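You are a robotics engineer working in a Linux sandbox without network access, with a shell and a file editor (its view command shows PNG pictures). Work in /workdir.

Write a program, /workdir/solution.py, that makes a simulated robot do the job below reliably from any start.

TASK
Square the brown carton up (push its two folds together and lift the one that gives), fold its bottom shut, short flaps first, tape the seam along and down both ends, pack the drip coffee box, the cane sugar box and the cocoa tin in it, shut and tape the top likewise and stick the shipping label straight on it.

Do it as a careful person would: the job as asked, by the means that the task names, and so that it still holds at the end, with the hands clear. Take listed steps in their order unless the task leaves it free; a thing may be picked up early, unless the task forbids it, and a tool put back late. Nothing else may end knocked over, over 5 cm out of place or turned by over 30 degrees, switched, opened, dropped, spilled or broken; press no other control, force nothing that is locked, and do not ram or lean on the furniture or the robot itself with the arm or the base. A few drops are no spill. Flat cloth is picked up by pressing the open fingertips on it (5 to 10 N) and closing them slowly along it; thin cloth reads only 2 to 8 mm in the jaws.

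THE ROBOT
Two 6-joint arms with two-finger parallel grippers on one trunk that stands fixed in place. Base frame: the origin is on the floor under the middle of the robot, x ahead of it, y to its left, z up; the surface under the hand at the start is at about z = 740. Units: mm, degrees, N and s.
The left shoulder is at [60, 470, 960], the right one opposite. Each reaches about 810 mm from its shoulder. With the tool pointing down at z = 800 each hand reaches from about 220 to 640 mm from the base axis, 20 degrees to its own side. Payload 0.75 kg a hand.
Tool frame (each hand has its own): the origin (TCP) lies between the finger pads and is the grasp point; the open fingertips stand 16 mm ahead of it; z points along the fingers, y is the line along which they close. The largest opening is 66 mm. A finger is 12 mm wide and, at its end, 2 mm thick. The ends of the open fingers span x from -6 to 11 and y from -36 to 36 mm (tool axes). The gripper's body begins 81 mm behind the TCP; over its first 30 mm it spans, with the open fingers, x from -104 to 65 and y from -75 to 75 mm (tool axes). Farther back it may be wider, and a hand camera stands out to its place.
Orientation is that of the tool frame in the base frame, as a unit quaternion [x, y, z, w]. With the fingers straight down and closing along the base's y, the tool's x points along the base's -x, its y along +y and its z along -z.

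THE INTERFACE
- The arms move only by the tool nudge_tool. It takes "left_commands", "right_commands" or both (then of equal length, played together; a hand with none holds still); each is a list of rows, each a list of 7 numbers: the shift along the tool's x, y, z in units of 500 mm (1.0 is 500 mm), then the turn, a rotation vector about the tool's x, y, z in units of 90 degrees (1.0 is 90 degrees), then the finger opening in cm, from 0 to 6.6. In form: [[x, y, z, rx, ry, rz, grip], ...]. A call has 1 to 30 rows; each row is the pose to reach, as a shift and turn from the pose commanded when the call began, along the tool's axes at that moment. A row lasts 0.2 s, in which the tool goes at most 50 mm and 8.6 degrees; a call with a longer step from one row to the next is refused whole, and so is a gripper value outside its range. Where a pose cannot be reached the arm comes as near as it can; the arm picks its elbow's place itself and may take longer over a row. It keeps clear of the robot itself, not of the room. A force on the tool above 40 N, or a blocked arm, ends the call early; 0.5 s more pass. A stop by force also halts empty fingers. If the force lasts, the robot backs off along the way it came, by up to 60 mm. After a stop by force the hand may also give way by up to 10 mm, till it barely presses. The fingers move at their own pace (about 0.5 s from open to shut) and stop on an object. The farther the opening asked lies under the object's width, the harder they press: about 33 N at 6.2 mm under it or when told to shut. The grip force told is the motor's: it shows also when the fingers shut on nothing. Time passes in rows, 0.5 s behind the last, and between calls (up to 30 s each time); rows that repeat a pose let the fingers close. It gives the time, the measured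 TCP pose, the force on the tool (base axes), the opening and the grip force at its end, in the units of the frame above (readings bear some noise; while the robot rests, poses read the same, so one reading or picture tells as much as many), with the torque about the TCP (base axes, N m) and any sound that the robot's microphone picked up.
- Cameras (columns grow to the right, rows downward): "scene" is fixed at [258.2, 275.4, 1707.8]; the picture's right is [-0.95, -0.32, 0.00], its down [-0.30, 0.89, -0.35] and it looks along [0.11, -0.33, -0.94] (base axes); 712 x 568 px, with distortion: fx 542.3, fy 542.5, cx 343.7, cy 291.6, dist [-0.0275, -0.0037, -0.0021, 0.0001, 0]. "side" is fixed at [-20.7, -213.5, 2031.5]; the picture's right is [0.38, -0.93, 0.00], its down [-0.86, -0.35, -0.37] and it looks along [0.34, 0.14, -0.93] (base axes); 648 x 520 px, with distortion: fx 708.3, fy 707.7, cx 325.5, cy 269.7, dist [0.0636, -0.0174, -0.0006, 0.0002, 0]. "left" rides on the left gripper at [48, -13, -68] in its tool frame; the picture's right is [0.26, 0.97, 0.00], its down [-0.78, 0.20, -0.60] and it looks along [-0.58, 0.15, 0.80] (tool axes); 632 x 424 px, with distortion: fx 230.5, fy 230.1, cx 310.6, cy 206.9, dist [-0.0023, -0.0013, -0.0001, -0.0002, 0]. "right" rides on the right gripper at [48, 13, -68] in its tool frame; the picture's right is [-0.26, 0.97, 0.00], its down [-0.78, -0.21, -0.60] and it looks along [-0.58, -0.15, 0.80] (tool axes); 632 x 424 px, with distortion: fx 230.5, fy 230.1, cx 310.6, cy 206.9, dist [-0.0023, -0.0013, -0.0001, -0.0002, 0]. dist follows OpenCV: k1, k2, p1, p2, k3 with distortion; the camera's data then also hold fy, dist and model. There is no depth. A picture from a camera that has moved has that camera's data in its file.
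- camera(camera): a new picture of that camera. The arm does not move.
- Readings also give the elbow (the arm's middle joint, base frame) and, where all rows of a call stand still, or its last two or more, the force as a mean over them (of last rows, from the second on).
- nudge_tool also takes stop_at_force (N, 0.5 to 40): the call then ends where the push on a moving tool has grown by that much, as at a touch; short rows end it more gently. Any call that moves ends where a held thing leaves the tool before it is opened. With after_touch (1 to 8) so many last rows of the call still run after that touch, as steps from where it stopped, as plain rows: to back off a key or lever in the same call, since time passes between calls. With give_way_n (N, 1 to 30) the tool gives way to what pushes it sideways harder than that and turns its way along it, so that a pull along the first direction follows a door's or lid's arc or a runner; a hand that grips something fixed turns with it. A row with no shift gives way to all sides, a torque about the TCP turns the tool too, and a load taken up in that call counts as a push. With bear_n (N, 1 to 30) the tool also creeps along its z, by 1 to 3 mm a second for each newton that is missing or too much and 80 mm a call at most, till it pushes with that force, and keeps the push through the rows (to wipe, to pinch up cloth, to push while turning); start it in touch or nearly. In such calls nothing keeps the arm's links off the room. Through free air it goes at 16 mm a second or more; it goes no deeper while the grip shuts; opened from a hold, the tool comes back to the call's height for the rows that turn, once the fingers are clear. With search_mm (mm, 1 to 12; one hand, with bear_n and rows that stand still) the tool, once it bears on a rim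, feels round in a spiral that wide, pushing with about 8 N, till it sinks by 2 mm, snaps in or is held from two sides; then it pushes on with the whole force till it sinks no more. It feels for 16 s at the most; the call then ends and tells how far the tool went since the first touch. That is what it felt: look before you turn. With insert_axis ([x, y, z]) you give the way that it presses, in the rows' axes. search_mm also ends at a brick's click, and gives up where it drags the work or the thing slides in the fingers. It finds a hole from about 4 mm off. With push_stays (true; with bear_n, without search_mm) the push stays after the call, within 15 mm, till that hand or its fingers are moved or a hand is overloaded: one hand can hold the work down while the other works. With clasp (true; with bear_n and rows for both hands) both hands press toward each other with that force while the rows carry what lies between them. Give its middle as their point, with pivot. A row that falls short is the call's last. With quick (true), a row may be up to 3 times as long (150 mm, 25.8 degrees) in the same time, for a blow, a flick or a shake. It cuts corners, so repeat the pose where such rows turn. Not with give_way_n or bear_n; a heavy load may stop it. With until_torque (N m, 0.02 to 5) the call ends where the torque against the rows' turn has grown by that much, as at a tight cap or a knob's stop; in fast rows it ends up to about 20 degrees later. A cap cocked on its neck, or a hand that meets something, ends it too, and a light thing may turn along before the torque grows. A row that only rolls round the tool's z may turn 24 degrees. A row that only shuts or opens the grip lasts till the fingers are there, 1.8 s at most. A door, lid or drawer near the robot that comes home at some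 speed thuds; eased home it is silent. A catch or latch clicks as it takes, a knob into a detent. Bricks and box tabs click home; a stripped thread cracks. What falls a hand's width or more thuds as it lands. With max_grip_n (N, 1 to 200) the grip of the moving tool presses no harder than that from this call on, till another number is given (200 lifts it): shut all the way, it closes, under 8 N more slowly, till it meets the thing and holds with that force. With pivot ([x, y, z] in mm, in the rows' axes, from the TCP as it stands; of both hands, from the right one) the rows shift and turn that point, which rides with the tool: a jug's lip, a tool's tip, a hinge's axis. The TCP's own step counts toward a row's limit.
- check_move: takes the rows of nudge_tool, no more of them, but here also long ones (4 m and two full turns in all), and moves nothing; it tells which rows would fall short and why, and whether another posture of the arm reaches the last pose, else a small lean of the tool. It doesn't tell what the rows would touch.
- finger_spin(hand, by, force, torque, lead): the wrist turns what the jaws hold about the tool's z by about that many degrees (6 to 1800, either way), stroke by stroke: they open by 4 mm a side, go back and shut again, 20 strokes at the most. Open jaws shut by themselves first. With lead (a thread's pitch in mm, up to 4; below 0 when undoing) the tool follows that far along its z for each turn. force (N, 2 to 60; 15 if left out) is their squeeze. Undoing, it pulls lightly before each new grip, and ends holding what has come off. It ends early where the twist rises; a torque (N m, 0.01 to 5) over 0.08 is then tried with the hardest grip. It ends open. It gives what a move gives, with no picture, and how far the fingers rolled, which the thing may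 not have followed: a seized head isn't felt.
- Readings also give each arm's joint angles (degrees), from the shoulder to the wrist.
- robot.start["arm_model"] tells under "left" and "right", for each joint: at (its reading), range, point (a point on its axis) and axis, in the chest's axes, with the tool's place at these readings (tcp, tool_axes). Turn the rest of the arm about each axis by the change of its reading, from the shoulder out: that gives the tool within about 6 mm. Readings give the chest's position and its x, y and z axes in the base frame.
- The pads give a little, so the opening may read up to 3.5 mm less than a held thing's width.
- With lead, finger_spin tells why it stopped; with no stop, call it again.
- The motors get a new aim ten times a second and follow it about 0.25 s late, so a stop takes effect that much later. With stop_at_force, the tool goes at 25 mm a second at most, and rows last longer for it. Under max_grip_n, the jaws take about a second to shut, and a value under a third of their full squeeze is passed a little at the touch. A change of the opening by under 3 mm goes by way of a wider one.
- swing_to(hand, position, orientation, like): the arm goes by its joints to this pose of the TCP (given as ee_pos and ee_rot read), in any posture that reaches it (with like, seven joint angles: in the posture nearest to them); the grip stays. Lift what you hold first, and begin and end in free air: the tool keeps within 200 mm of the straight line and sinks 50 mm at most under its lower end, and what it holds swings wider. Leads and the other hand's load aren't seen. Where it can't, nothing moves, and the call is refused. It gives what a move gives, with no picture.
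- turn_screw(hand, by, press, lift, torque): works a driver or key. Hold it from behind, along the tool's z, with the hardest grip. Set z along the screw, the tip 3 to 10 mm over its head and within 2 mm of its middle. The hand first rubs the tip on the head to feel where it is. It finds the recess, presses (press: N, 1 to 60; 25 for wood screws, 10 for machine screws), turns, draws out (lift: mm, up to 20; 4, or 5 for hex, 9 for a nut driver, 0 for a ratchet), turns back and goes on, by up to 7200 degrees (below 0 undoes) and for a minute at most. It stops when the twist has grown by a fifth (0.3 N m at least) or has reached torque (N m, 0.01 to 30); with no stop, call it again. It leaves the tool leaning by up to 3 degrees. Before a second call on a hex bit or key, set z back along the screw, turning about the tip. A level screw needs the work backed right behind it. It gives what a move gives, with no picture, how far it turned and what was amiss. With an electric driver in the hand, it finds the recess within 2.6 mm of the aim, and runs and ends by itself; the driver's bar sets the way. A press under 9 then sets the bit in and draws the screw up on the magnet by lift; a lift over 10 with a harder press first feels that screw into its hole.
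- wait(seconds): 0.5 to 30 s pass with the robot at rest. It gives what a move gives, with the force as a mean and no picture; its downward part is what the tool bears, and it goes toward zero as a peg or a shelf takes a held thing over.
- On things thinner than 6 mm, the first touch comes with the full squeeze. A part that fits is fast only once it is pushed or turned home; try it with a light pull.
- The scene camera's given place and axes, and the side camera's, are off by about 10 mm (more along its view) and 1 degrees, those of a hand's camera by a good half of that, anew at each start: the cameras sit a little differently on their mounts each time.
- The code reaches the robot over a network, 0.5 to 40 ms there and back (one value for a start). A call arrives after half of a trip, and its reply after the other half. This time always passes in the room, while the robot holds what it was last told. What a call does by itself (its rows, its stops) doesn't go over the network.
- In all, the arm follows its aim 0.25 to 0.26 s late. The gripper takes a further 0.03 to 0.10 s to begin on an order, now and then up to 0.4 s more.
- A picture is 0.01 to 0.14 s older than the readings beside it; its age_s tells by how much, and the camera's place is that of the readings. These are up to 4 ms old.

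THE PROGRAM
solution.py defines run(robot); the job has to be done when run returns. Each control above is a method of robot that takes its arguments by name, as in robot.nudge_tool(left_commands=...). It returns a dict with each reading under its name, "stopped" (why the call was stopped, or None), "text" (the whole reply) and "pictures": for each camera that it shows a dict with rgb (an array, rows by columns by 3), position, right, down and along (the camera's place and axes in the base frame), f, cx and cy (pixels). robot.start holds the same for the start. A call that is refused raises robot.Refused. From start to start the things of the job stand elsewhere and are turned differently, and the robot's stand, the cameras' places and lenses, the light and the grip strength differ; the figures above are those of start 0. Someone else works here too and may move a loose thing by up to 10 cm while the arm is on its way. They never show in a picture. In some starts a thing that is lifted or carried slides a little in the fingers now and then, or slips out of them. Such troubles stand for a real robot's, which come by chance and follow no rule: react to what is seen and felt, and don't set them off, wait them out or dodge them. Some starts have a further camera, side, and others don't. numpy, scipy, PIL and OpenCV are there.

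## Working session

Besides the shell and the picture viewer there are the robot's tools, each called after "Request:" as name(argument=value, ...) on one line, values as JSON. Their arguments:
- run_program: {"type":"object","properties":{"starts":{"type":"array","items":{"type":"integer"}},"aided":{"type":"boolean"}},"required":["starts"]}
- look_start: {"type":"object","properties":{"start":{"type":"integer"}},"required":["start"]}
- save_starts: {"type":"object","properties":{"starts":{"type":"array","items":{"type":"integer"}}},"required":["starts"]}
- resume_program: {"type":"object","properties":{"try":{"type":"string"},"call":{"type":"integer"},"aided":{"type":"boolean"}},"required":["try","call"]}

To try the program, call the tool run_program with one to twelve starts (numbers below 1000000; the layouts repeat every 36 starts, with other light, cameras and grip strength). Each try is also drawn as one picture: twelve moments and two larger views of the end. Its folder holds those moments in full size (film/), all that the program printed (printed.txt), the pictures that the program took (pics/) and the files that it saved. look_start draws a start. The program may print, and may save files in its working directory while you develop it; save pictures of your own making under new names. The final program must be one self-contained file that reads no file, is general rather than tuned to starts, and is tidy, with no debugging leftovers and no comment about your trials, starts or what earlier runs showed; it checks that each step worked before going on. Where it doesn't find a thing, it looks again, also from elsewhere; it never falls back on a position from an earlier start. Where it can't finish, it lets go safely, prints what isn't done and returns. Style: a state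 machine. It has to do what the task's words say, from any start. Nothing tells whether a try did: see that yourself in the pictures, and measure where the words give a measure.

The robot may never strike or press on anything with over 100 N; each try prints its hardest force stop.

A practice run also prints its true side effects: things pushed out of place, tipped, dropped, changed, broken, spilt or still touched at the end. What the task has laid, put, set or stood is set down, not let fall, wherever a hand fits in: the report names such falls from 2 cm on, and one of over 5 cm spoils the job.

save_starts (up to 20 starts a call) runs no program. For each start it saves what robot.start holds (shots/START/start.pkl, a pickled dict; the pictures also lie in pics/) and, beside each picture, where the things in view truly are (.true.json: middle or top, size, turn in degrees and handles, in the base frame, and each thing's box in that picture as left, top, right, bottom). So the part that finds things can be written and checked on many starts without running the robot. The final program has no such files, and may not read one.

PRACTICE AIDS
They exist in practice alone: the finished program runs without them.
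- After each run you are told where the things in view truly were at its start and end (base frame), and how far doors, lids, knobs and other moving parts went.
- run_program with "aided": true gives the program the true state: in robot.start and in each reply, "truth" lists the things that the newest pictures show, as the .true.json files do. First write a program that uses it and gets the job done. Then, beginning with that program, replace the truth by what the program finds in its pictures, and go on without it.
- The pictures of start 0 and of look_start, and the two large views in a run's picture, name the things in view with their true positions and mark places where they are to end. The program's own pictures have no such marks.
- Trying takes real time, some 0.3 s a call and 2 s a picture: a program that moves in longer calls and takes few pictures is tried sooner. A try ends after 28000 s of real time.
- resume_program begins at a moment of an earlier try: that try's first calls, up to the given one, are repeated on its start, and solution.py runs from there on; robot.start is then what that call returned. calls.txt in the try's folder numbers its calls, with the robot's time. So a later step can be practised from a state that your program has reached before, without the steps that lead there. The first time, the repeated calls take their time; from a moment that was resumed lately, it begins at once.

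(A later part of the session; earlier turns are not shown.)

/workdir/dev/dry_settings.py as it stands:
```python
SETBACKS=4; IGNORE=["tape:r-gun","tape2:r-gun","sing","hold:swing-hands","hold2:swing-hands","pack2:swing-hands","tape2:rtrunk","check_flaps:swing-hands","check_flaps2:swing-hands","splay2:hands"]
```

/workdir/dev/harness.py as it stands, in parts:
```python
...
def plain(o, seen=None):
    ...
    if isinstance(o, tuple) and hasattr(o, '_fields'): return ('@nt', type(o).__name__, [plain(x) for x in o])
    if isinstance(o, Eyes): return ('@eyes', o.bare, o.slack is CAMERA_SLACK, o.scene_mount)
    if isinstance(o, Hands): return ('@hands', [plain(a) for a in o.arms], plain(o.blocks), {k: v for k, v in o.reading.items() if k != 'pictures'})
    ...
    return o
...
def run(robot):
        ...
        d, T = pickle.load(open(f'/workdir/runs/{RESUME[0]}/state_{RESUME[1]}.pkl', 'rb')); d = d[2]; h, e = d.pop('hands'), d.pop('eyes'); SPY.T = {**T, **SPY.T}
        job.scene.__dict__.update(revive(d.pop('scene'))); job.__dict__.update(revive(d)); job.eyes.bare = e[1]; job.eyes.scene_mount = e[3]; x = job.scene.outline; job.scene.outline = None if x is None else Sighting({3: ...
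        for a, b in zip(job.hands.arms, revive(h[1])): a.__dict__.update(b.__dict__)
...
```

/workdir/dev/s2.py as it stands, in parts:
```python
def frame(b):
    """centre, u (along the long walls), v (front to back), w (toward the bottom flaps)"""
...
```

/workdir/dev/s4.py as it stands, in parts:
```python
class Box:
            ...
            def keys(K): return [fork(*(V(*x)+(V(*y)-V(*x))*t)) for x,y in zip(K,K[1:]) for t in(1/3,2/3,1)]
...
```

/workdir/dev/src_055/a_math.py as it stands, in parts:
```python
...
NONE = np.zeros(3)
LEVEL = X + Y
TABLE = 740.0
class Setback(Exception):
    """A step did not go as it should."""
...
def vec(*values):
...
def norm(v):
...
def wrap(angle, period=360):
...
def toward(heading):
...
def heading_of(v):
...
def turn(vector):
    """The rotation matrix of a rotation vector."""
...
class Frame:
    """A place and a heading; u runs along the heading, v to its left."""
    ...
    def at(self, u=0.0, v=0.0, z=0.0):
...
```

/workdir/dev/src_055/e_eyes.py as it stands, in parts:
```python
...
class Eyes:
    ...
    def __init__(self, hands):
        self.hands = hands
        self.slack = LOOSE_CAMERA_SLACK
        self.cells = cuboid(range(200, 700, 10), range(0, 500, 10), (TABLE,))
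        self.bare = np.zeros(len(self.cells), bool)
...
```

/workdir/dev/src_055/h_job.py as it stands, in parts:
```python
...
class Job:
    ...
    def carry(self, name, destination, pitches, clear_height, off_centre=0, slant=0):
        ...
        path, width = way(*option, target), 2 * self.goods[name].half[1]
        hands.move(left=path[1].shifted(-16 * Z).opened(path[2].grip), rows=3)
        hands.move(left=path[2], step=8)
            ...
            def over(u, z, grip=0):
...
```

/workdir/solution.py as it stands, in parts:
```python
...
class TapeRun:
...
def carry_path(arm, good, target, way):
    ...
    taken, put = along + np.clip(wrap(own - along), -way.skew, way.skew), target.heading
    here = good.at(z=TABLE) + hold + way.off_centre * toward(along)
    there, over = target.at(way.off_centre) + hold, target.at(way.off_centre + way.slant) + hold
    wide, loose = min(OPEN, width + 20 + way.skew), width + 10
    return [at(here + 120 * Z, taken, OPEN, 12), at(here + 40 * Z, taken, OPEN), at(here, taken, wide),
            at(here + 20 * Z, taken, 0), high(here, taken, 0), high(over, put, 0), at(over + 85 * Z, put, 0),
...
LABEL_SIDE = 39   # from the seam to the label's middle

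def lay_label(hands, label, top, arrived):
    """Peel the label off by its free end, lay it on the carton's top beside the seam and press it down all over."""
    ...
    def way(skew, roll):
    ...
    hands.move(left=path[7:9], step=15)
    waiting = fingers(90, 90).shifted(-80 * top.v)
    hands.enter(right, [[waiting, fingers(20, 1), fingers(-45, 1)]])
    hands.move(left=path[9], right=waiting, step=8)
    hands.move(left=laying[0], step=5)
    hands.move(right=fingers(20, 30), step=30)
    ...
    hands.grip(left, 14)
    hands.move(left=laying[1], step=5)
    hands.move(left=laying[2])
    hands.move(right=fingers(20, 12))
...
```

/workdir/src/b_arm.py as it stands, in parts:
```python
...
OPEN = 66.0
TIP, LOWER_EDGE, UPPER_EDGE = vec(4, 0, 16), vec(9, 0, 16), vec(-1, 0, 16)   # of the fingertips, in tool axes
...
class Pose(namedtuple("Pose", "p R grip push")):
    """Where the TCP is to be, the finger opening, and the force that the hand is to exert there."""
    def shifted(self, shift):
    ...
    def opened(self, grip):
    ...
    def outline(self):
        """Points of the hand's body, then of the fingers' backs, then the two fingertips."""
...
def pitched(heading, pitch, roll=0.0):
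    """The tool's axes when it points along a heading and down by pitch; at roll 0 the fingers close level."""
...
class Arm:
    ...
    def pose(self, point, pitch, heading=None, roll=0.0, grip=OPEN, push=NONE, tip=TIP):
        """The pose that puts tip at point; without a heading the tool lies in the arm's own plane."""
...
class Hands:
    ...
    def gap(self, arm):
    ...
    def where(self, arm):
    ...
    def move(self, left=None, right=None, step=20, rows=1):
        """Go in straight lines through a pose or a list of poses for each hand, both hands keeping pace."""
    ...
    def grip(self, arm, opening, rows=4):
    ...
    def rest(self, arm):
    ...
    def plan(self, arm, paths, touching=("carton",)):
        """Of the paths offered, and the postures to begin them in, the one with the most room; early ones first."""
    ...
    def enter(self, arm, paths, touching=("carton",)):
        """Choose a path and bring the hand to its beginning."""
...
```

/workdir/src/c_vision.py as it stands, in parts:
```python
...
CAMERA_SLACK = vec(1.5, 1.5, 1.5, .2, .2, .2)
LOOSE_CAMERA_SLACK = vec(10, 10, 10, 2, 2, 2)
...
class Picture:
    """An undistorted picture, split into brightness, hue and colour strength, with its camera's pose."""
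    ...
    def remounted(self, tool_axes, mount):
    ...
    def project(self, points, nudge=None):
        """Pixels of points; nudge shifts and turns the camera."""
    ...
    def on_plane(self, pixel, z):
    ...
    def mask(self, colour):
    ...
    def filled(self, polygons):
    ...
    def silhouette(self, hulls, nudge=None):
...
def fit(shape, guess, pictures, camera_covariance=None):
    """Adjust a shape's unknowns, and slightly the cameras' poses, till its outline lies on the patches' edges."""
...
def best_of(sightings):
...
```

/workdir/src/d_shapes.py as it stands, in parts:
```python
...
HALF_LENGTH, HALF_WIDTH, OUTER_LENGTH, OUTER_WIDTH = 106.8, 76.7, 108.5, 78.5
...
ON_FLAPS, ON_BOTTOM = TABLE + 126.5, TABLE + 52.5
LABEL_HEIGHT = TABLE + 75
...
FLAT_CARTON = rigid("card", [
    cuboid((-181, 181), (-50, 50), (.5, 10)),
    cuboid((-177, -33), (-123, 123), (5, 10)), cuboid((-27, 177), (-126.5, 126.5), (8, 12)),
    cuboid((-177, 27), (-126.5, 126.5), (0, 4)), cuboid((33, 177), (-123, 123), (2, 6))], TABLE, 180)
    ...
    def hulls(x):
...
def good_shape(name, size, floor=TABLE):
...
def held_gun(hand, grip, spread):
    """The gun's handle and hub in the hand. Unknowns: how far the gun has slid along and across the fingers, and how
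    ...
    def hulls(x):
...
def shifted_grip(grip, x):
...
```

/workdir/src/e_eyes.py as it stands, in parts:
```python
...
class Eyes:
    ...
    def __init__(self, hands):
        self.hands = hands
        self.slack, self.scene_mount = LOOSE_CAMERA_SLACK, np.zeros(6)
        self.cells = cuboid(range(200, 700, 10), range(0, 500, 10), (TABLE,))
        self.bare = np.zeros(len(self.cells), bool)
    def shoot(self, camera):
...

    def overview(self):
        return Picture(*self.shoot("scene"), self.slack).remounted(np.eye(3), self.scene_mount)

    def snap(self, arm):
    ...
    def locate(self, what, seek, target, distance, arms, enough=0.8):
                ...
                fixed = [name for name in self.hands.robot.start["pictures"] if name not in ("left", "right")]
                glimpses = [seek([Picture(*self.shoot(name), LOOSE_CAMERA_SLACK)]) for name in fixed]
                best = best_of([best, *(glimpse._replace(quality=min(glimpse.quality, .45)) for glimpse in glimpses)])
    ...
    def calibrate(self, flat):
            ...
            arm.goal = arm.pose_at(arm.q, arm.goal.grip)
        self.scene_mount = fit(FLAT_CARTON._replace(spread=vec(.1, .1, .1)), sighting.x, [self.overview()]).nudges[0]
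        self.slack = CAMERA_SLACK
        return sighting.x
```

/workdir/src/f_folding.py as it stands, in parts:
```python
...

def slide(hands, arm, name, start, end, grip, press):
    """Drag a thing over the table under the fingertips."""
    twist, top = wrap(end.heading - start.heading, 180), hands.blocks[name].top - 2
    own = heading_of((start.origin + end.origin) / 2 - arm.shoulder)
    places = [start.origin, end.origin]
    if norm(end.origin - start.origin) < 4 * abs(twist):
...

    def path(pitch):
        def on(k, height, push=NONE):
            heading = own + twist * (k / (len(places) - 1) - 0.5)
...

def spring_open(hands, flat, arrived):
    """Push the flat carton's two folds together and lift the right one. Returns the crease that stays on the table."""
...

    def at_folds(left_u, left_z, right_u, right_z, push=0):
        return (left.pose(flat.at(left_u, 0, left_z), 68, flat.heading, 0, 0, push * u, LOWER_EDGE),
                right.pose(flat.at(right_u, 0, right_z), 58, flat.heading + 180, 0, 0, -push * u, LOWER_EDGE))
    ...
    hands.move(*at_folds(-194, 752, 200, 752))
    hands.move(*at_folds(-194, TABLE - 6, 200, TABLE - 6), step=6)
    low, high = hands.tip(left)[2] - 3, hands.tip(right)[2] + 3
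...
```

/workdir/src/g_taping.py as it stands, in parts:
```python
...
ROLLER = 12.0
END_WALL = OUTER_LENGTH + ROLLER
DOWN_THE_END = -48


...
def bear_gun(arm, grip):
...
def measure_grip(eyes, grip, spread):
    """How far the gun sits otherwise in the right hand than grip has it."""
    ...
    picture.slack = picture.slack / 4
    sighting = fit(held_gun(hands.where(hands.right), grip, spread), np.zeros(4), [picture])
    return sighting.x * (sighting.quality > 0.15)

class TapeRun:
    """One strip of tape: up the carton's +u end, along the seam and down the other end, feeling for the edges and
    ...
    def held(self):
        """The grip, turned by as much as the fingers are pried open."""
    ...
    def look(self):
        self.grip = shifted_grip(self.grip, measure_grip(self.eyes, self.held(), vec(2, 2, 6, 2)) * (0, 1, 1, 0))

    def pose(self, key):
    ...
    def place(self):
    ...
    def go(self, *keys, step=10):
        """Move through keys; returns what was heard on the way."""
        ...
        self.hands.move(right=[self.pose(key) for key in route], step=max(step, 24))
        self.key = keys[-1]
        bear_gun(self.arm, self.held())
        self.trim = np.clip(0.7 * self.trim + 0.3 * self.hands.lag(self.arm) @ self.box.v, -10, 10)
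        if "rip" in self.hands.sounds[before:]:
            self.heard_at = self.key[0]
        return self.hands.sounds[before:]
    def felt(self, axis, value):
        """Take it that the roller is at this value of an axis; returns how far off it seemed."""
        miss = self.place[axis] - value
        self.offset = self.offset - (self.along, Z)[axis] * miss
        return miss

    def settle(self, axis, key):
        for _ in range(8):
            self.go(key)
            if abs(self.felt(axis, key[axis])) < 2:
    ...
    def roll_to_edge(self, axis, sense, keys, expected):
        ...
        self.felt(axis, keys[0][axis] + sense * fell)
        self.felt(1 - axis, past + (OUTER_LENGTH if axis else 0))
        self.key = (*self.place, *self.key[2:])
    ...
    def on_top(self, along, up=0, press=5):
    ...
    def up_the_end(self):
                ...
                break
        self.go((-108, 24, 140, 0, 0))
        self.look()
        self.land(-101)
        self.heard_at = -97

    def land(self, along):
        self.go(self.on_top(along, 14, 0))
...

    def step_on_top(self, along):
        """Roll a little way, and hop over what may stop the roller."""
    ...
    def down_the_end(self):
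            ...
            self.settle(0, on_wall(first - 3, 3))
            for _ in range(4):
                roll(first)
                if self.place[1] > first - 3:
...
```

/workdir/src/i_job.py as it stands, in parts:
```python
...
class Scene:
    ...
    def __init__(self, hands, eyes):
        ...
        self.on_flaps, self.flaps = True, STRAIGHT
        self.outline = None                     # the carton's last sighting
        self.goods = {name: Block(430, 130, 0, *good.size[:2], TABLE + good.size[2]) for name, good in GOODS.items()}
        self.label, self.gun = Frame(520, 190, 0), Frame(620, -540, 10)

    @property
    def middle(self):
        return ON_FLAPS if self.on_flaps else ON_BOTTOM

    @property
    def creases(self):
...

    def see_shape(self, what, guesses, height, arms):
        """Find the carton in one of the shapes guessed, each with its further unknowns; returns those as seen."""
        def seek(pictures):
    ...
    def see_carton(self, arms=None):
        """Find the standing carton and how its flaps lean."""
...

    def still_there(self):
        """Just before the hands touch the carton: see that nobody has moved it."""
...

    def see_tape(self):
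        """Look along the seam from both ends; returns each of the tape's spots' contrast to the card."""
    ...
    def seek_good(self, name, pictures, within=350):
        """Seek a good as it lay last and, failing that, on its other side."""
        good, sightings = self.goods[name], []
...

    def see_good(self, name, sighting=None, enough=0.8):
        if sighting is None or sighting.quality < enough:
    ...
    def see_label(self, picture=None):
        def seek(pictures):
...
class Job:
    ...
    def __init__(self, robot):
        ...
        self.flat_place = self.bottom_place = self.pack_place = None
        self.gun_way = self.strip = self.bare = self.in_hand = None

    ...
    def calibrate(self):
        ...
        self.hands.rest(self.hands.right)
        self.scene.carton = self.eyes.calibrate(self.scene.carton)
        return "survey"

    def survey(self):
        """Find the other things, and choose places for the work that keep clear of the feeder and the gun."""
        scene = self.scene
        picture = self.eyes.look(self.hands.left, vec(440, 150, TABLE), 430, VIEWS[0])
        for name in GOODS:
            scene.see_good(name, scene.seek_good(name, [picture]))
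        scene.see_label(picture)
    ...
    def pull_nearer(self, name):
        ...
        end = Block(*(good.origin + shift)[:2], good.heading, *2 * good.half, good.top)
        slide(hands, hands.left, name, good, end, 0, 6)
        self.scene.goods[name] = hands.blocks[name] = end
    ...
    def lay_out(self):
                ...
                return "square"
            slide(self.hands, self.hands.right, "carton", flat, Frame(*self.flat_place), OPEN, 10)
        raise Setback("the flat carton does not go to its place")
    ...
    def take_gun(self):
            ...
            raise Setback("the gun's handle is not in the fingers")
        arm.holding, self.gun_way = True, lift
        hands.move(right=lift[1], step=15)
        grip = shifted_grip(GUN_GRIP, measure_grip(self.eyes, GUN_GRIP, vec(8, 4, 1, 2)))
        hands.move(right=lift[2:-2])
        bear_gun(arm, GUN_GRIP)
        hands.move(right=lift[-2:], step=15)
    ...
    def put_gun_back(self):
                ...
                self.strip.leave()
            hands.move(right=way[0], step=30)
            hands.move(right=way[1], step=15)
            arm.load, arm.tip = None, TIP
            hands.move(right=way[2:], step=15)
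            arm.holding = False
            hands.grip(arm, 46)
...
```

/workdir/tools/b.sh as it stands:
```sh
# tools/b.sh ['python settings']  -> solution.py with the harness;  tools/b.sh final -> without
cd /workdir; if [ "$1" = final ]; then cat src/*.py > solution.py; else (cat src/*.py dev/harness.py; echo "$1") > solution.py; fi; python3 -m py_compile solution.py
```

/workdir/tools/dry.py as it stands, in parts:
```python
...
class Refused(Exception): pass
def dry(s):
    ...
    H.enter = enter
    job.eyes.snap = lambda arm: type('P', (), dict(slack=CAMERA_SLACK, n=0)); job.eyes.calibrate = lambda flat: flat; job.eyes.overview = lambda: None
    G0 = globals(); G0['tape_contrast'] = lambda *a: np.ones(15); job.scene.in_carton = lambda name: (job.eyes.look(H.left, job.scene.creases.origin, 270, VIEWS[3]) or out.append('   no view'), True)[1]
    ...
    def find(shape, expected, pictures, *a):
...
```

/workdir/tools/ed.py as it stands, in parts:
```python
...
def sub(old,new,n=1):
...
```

```bash
cd /workdir; cp -r src dev/src_057; python3 - <<'E'
exec(open('/workdir/tools/ed.py').read())
# 1 still there
span('''    def still_there(self):''','''    def see_tape(self):''','''    def glance(self):
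        """How far the fixed camera shows the carton from its last sighting; None if it does not show it well."""
        (shape, x), picture = self.outline[:2], self.eyes.overview()
        sighting = find(shape, x, [picture], 170)
        if sighting.quality < 0.6:
            return None
        shown, meant = (shape.hulls(place)[0].mean(0) for place in (sighting.x, x))
        return (picture.on_plane(picture.project(shown[None], sighting.nudges[0])[0], shown[2]) - meant)[:2]

    def still_there(self):
        """Just before the hands touch the carton: see that nobody has moved it. The fixed camera has an error of its
        own, so only an offset unlike all earlier ones counts."""
        if (offset := self.glance()) is not None:
            unlike = min((norm(offset - earlier) for earlier in self.offsets), default=0)
            self.offsets.append(offset)
            if unlike > 22:
                raise Setback("the carton has been moved")

''')
sub('''        self.outline = None                     # the carton's last sighting
''','''        self.outline, self.offsets = None, []   # the carton's last sighting, and the fixed camera's glances at it
''')
sub('''        self.scene.carton = self.eyes.calibrate(self.scene.carton)
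''','''        self.scene.outline = self.eyes.calibrate(self.scene.carton)
        self.scene.carton = self.scene.outline.x.copy()
        self.scene.still_there()
''')
sub('''        self.scene_mount = fit(FLAT_CARTON._replace(spread=vec(.1, .1, .1)), sighting.x, [self.overview()]).nudges[0]
        self.slack = CAMERA_SLACK
        return sighting.x
''','''        self.slack = CAMERA_SLACK
        return sighting
''')
sub('''        self.slack, self.scene_mount = LOOSE_CAMERA_SLACK, np.zeros(6)
''','''        self.slack = LOOSE_CAMERA_SLACK
''')
sub('''    def overview(self):
        return Picture(*self.shoot("scene"), self.slack).remounted(np.eye(3), self.scene_mount)
''','''    def overview(self, camera="scene"):
        return Picture(*self.shoot(camera), LOOSE_CAMERA_SLACK)
''')
sub('seek([Picture(*self.shoot(name), LOOSE_CAMERA_SLACK)])','seek([self.overview(name)])')
sub('o.slack is CAMERA_SLACK, o.scene_mount)','o.slack is CAMERA_SLACK)')
sub(' job.eyes.scene_mount = e[3];','')
# 2 goods
span('''        """Seek a good as it lay last and, failing''','''    def see_good(''','''        """Seek a good on either side, with some doubt about the side that it did not lie on last."""
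        good, sightings = self.goods[name], []
        length, width, height = *2 * good.half, good.top - TABLE
        for size, doubt in (((length, width, height), 0), ((length, height, width), 0.06)):
            sighting = find(good_shape(name, size), vec(*good.origin[:2], good.heading), pictures, within)
            sightings.append(sighting._replace(quality=sighting.quality - doubt))
        return best_of(sightings)

''')
sub('''    here = good.at(z=TABLE) + hold + way.off_centre * toward(along)
''','''    middle = good.at(z=TABLE) + hold
    here = middle + way.off_centre * toward(along)
''')
sub('at(here + 120 * Z, taken, OPEN, 12), at(here + 40 * Z, taken, OPEN), at(here, taken, wide),','at(middle + 120 * Z, taken, OPEN, 12), at(middle + 48 * Z, taken, OPEN), at(here, taken, wide),')
sub('hands.move(left=path[1].shifted(-16 * Z).opened(path[2].grip), rows=3)','hands.move(left=path[2].shifted(24 * Z), rows=3)')
# 3 slide with either hand
sub('''def slide(hands, arm, name, start, end, grip, press):
    """Drag a thing over the table under the fingertips."""
    twist, top = wrap(end.heading - start.heading, 180), hands.blocks[name].top - 2
    own = heading_of((start.origin + end.origin) / 2 - arm.shoulder)
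''','''def slide(hands, arms, name, start, end, grip, press):
    """Drag a thing over the table under the fingertips of one of the arms."""
    twist, top = wrap(end.heading - start.heading, 180), hands.blocks[name].top - 2
''')
span('''    def path(pitch):
        def on(k, height''','''def spring_open''','''    def path(arm, pitch):
        def on(k, height, push=NONE):
            heading = heading_of((start.origin + end.origin) / 2 - arm.shoulder) + twist * (k / len(drags) - 0.5)
            return arm.pose(places[k] * LEVEL + (top + height) * Z, pitch, heading, 0, grip, push, LOWER_EDGE)

        last, down = len(drags), -press * Z
        dragging = [on(k + j, 0, drag + down) for k, drag in enumerate(drags) for j in (0, 1)]
        return [on(0, 90), on(0, 12), on(0, 0, down), *dragging, on(last, 0, down), on(last, 12), on(last, 90)]

    paths = {arm: [path(arm, pitch) for pitch in (80, 65, 50, 38, 28)] for arm in arms}
    arm = max(arms, key=lambda arm: min(hands.plan(arm, paths[arm], ("carton", name)).room, 0))
    arm.tip = LOWER_EDGE
    if arm is not arms[0]:
        hands.rest(arms[0])
    poses = hands.enter(arm, paths[arm], ("carton", name))
    for leg, step in ((poses[:2], 20), (poses[2:-1], 9), (poses[-1:], 20)):
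        hands.move(**{arm.name: leg}, step=step)
    if arm is not arms[0]:
        hands.rest(arm)


''')
sub('slide(hands, hands.left, name, good, end, 0, 6)','slide(hands, hands.arms, name, good, end, 0, 6)')
sub('slide(self.hands, self.hands.right, "carton"','slide(self.hands, [self.hands.right], "carton"')
# 5 square
sub('''    def at_folds(left_u, left_z, right_u, right_z, push=0):
        return (left.pose(flat.at(left_u, 0, left_z), 68, flat.heading, 0, 0, push * u, LOWER_EDGE),''','''    def at_folds(left_u, left_z, right_u, right_z, push=0):
        return (left.pose(flat.at(left_u, 0, left_z), 68, flat.heading, 0, 0, push * (u - Z / 5), LOWER_EDGE),''')
sub('TABLE - 6, 200, TABLE - 6), step=6)','TABLE - 6, 200, TABLE - 6), step=3)')
# 4 tape
span('''    sighting = fit(held_gun(hands.where''','''class TapeRun''','''    shape, red = held_gun(hands.where(hands.right), grip, spread), picture.mask("red")

    def likeness(x):
        expected = picture.filled(picture.silhouette(shape.hulls(x)))
        return (expected & red).sum() / (expected | red).sum()

    guess = max((vec(slid, 0, 0, 0) for slid in range(-60, 31, 3)), key=likeness)
    if abs(guess[0]) > 24:
        raise Setback("the gun has slid in the fingers")
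    sighting = fit(shape, guess, [picture])
    return sighting.x if sighting.quality > 0.15 else guess


''')
sub('''        self.grip = shifted_grip(self.grip, measure_grip(self.eyes, self.held(), vec(2, 2, 6, 2)) * (0, 1, 1, 0))
''','''        change = measure_grip(self.eyes, self.held(), vec(2, 2, 6, 2))
        slid = abs(change[0]) > 9
        self.grip, self.offset = shifted_grip(self.grip, change * (slid, 1, 1, 0)), self.offset * (not slid)
''')
sub('''        self.key = keys[-1]
        bear_gun(self.arm, self.held())
''','''        self.key = keys[-1]
        if self.hands.gap(self.arm) > self.first_gap + 3 and not self.leaving:
            raise Setback("the gun has twisted in the fingers")
        bear_gun(self.arm, self.held())
''')
sub('''        self.felt(1 - axis, past + (OUTER_LENGTH if axis else 0))''','''        self.felt(1 - axis, past + (OUTER_LENGTH if axis else NEAR_EDGE))''')
sub('''DOWN_THE_END = -48
''','''DOWN_THE_END, NEAR_EDGE = -48, -4   # heights over the top: of the strip's ends, and of the end wall's upper edge
''')
sub('''        self.go((-108, 24, 140, 0, 0))
        self.look()
        self.land(-101)
''','''        self.blame_the_grip()
        self.go((-108, 24, 140, 0, 0))
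        self.look()
        self.land(-100)
''')
span('''    def land(self, along):''','''    def step_on_top''','''    def blame_the_grip(self):
        """While the gun is level, a miss in height comes from how it sits in the fingers, and will turn with it."""
        tilt = math.degrees(self.offset[2] / norm(self.grip[0]))
        self.grip, self.offset = (self.grip[0], turn(tilt * Z) @ self.grip[1]), self.offset * LEVEL

    def land(self, along):
        """Set the roller down on the top; where it drops over the edge instead, a little farther on."""
        for _ in range(3):
            self.go(self.on_top(along, 14, 0))
            self.go(self.on_top(along, 7, 0))
            self.go(self.on_top(along, 0, 4.5))
            if self.place[1] > ROLLER - 6 and self.place[0] > along - 4:
                return self.settle(1, self.on_top(along, 0, 4.5))
            self.go(self.on_top(along - 8, 14, 0))
            self.offset = self.offset - 7 * self.along - 2 * Z
        raise Setback("the roller did not find the top")

''')
E
grep -n 'leaving\|first_gap' src/*.py; grep -h '   t[0-9]' runs/057_start*/out.txt | awk '{for(i=1;i<=NF;i++) if($i=="gap" && $(i+1)>23.4) print FILENAME, $0}' | cut -c1-110 | grep -v 'gap 2[789]\|gap 30' | head -30
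```

```text
src/g_taping.py:62:        self.first_gap = self.hands.gap(self.arm)
src/g_taping.py:71:        wider = max(0, self.hands.gap(self.arm) - self.first_gap - 0.1)
src/g_taping.py:99:        if self.hands.gap(self.arm) > self.first_gap + 3 and not self.leaving:
-    t298 true 122 -59 v -4 psi 43 est 123 -57 want 120 -54 42 -4 0 gap 24.0
-    t299 true 122 -57 v -4 psi 48 est 120 -53 want 120 -54 48 -4 0 gap 23.9 snap
-    t300 true 164 -49 v -6 psi 49 est 162 -45 want 160 -48 48 0 0 gap 23.9
-    t541 true 121 -62 v -2 psi 44 est 124 -59 want 120 -54 42 -4 0 gap 24.2
-    t542 true 120 -60 v -1 psi 49 est 120 -54 want 120 -54 48 -4 0 gap 24.1 snap
-    t543 true 163 -51 v 0 psi 50 est 162 -45 want 160 -48 48 0 0 gap 24.1
-    t205 true -119 -116 v -8 psi 154 est -191 -75 want -156 -48 170 0 0 gap 25.1
-    t237 true -123 -19 v 23 psi 107 est -70 41 want -101 26 98 0 0 gap 23.5
-    t275 true 122 -61 v -18 psi 50 est 130 -59 want 120 -54 48 -4 0 gap 24.2 snap
-    t276 true 154 -47 v -14 psi 48 est 160 -44 want 160 -48 48 0 0 gap 24.2
-    t522 true 119 -61 v 2 psi 47 est 125 -57 want 120 -54 48 -4 0 gap 23.7 snap
-    t523 true 158 -51 v 6 psi 47 est 162 -46 want 160 -48 48 0 0 gap 23.8
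-    t423 true 120 -18 v 10 psi 28 est 119 -9 want 120 -5 24 -4 0 gap 24.2
-    t424 true 120 -22 v 9 psi 29 est 122 -14 want 120 -5 24 -4 0 gap 25.2 rip
-    t425 true 119 -23 v 9 psi 27 est 120 -13 want 120 -12 24 -4 0 gap 25.5 rip
-    t426 true 120 -28 v 8 psi 26 est 121 -19 want 120 -20 24 -4 0 gap 25.7
-    t427 true 120 -37 v 6 psi 25 est 120 -28 want 120 -29 24 -4 0 gap 25.7
-    t428 true 120 -45 v 8 psi 31 est 120 -37 want 120 -38 30 -4 0 gap 25.7
-    t429 true 121 -55 v 9 psi 32 est 120 -46 want 120 -48 30 -4 0 gap 25.7 rip
-    t430 true 121 -63 v 9 psi 32 est 121 -54 want 120 -54 30 -4 0 gap 25.8
-    t431 true 121 -63 v 7 psi 38 est 123 -57 want 120 -54 36 -4 0 gap 26.3
-    t432 true 121 -63 v 7 psi 43 est 120 -54 want 120 -54 42 -4 0 gap 26.4
-    t433 true 121 -63 v 7 psi 49 est 120 -54 want 120 -54 48 -4 0 gap 26.4 snap
-    t434 true 161 -54 v 7 psi 50 est 160 -45 want 160 -48 48 0 0 gap 26.4
```

```bash
cd /workdir; python3 - <<'E'
exec(open('/workdir/tools/ed.py').read())
sub('''        if self.hands.gap(self.arm) > self.first_gap + 3 and not self.leaving:
            raise Setback("the gun has twisted in the fingers")
''','')
sub('''        self.offset = self.offset - (self.along, Z)[axis] * miss
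''','''        if abs(miss) > 30:
            raise Setback("the roller is not where it should be")
        self.offset = self.offset - (self.along, Z)[axis] * miss
''')
sub('''        for _ in range(8):
            self.go(key)''','''        for _ in range(4):
            self.go(key)''')
span('''    def land(self, along):''','''    def step_on_top''','''    def land(self, along):
        """Set the roller down on the top; if it drops over the edge instead, a little farther on."""
        for up, press in ((14, 0), (7, 0), (0, 4.5)):
            self.go(self.on_top(along, up, press))
        if self.place[1] < ROLLER - 6 or self.place[0] < along - 4:
            self.go(self.on_top(along - 8, 14, 0))
            self.offset = self.offset - 9 * self.along
            self.go(self.on_top(along, 14, 0))
        self.settle(1, self.on_top(along, 0, 4.5))

''')
sub('''        arm.holding, self.gun_way = True, lift
''','''        arm.holding, self.gun_home, self.gun_way = True, self.gun_home or lift[0], lift[1:2]
''')
sub('''        hands.move(right=lift[2:-2])
''','''        self.gun_way = lift[1:]
        hands.move(right=lift[2:-2])
''')
sub('''            hands.move(right=way[0], step=30)
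            hands.move(right=way[1], step=15)
            arm.load, arm.tip = None, TIP
            hands.move(right=way[2:], step=15)
''','''            hands.move(right=way[0], step=30)
            hands.move(right=way[:2], step=15)
            arm.load, arm.tip = None, TIP
            hands.move(right=[*way[2:], self.gun_home], step=15)
''')
sub('self.gun_way = self.strip = self.bare','self.gun_home = self.gun_way = self.strip = self.bare')
span('''def lay_label(''','''    waiting = fingers''','''def lay_label(hands, label, top, arrived, see_top):
    """Peel the label off by its free end, lay it on the carton's top beside the seam and press it down all over."""
    left, right = hands.arms
    left.tip, right.tip = TIP, LOWER_EDGE

    def pinch(frame, u, v, z, pitch, grip, way):
        R = turn(frame.heading * Z) @ turn(pitch * Y) @ pitched(way[0], 0, way[1])
        return Pose(frame.at(u, v, z) - R @ TIP, R, grip, NONE)

    def peeling(way):
        keys = [(-30, 90, 30), (-25, 25, 30), (-20, 0, 30), (15, 0, 30), (14, 12, 0), (8, 30, 0), (-10, 60, 0),
                (-40, 120, 0)]
        return [pinch(label, u - 50, 0, LABEL_HEIGHT + z, 20, grip, way) for u, z, grip in keys]

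    def laying(way):
        keys = [(-44, 90, 0), (-40, 35, 0), (-38, 12, 0), (-75, 12, 14), (-120, 80, 30)]
        return [pinch(top, u, LABEL_SIDE, z, 25, grip, way) for u, z, grip in keys]

    def fingers(u, z, press=0, grip=0):
        return right.pose(top.at(u, LABEL_SIDE, z), 62, top.heading + 90, 0, grip, -press * Z, LOWER_EDGE)

    ways = list(itertools.product((0, -20, -40, -60), (90, -90)))      # the hand's skew and roll
    paths = [peeling(way) + laying(way)[:2] for way in ways]
    hands.rest(right)
    path = hands.enter(left, paths, ("feeder",))
    arrived()
    hands.move(left=path[1:3], step=15)
    hands.move(left=path[3], step=8)
    hands.grip(left, 0, 5)
    hands.move(left=path[4:7], step=6)
    hands.move(left=path[7], step=15)
    top = see_top()
    hands.rest(right)
    path = laying(next(way for way, other in zip(ways, paths) if other is path))
    hands.move(left=path[0], step=15)
''')
sub('''    hands.move(left=path[9], right=waiting, step=8)
    hands.move(left=laying[0], step=5)''','''    hands.move(left=path[1], right=waiting, step=8)
    hands.move(left=path[2], step=5)''')
sub('''    hands.move(left=laying[1], step=5)
    hands.move(left=laying[2])''','''    hands.move(left=path[3], step=5)
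    hands.move(left=path[4])''')
sub('''        scene = self.scene
        scene.see_label()
        lay_label(self.hands, scene.label, Frame(*scene.carton, ON_BOTTOM + 52.5), scene.label_still_there)
''','''        def see_top():
            scene.see_carton([self.hands.right])
            return scene.top

        scene = self.scene
        scene.see_label()
        lay_label(self.hands, scene.label, scene.top, scene.label_still_there, see_top)
''')
sub('''    def see_shape(self''','''    @property
    def top(self):
        return Frame(*self.carton, self.middle + 52.5)

    def see_shape(self''')
E
sed -i 's/job.eyes.calibrate = lambda flat: flat; job.eyes.overview = lambda: None/job.eyes.calibrate = lambda flat: Sighting(FLAT_CARTON, flat, 1, None); job.eyes.overview = lambda *a: None; job.scene.glance = lambda: None; G['"'"'measure_grip'"'"'] = lambda *a: np.zeros(4)/' tools/dry.py
time python3 tools/dry.py 5 14 2 16 2>&1 | tail -30
```

```text
5 flat [ 385. -115.  -85.] bot [378. -55. -56.] pack [375. -20. -50.] carried 2 calls 410 rows 1894
   pack2:hands=-5 check_packing2:swing-hands=-3 shut2:ltrunk=-4
   pulled cocoa tin [583. -57.   0.] [541.  34.   0.]
14 flat [ 385. -115.  -85.] bot [378. -55. -56.] pack [375. -20. -50.] carried 3 calls 422 rows 1981
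   pack2:hands=-3 check_packing2:swing-hands=-3 shut2:ltrunk=-4 stick_label2:hands=-3
   pulled cocoa tin [580. -39.   0.] [509.  31.   0.]
2 flat [365. -95. -75.] bot [378. -55. -56.] pack [375. -20. -50.] carried 3 calls 418 rows 1948
   stand_up:ltrunk=-1 pack2:hands=-3 check_packing2:swing-hands=-3 shut2:ltrunk=-4 stick_label2:hands=-3
16 flat [ 385. -115.  -75.] bot [378. -55. -56.] pack [375. -20. -50.] carried 3 calls 416 rows 1949
   pack2:hands=-3 check_packing2:swing-hands=-3 shut2:ltrunk=-4 stick_label2:lroom=-8
real	0m47.996s
user	1m28.276s
sys	0m0.240s
```

```bash
cd /workdir; tools/b.sh
```

```text
(no output)
```

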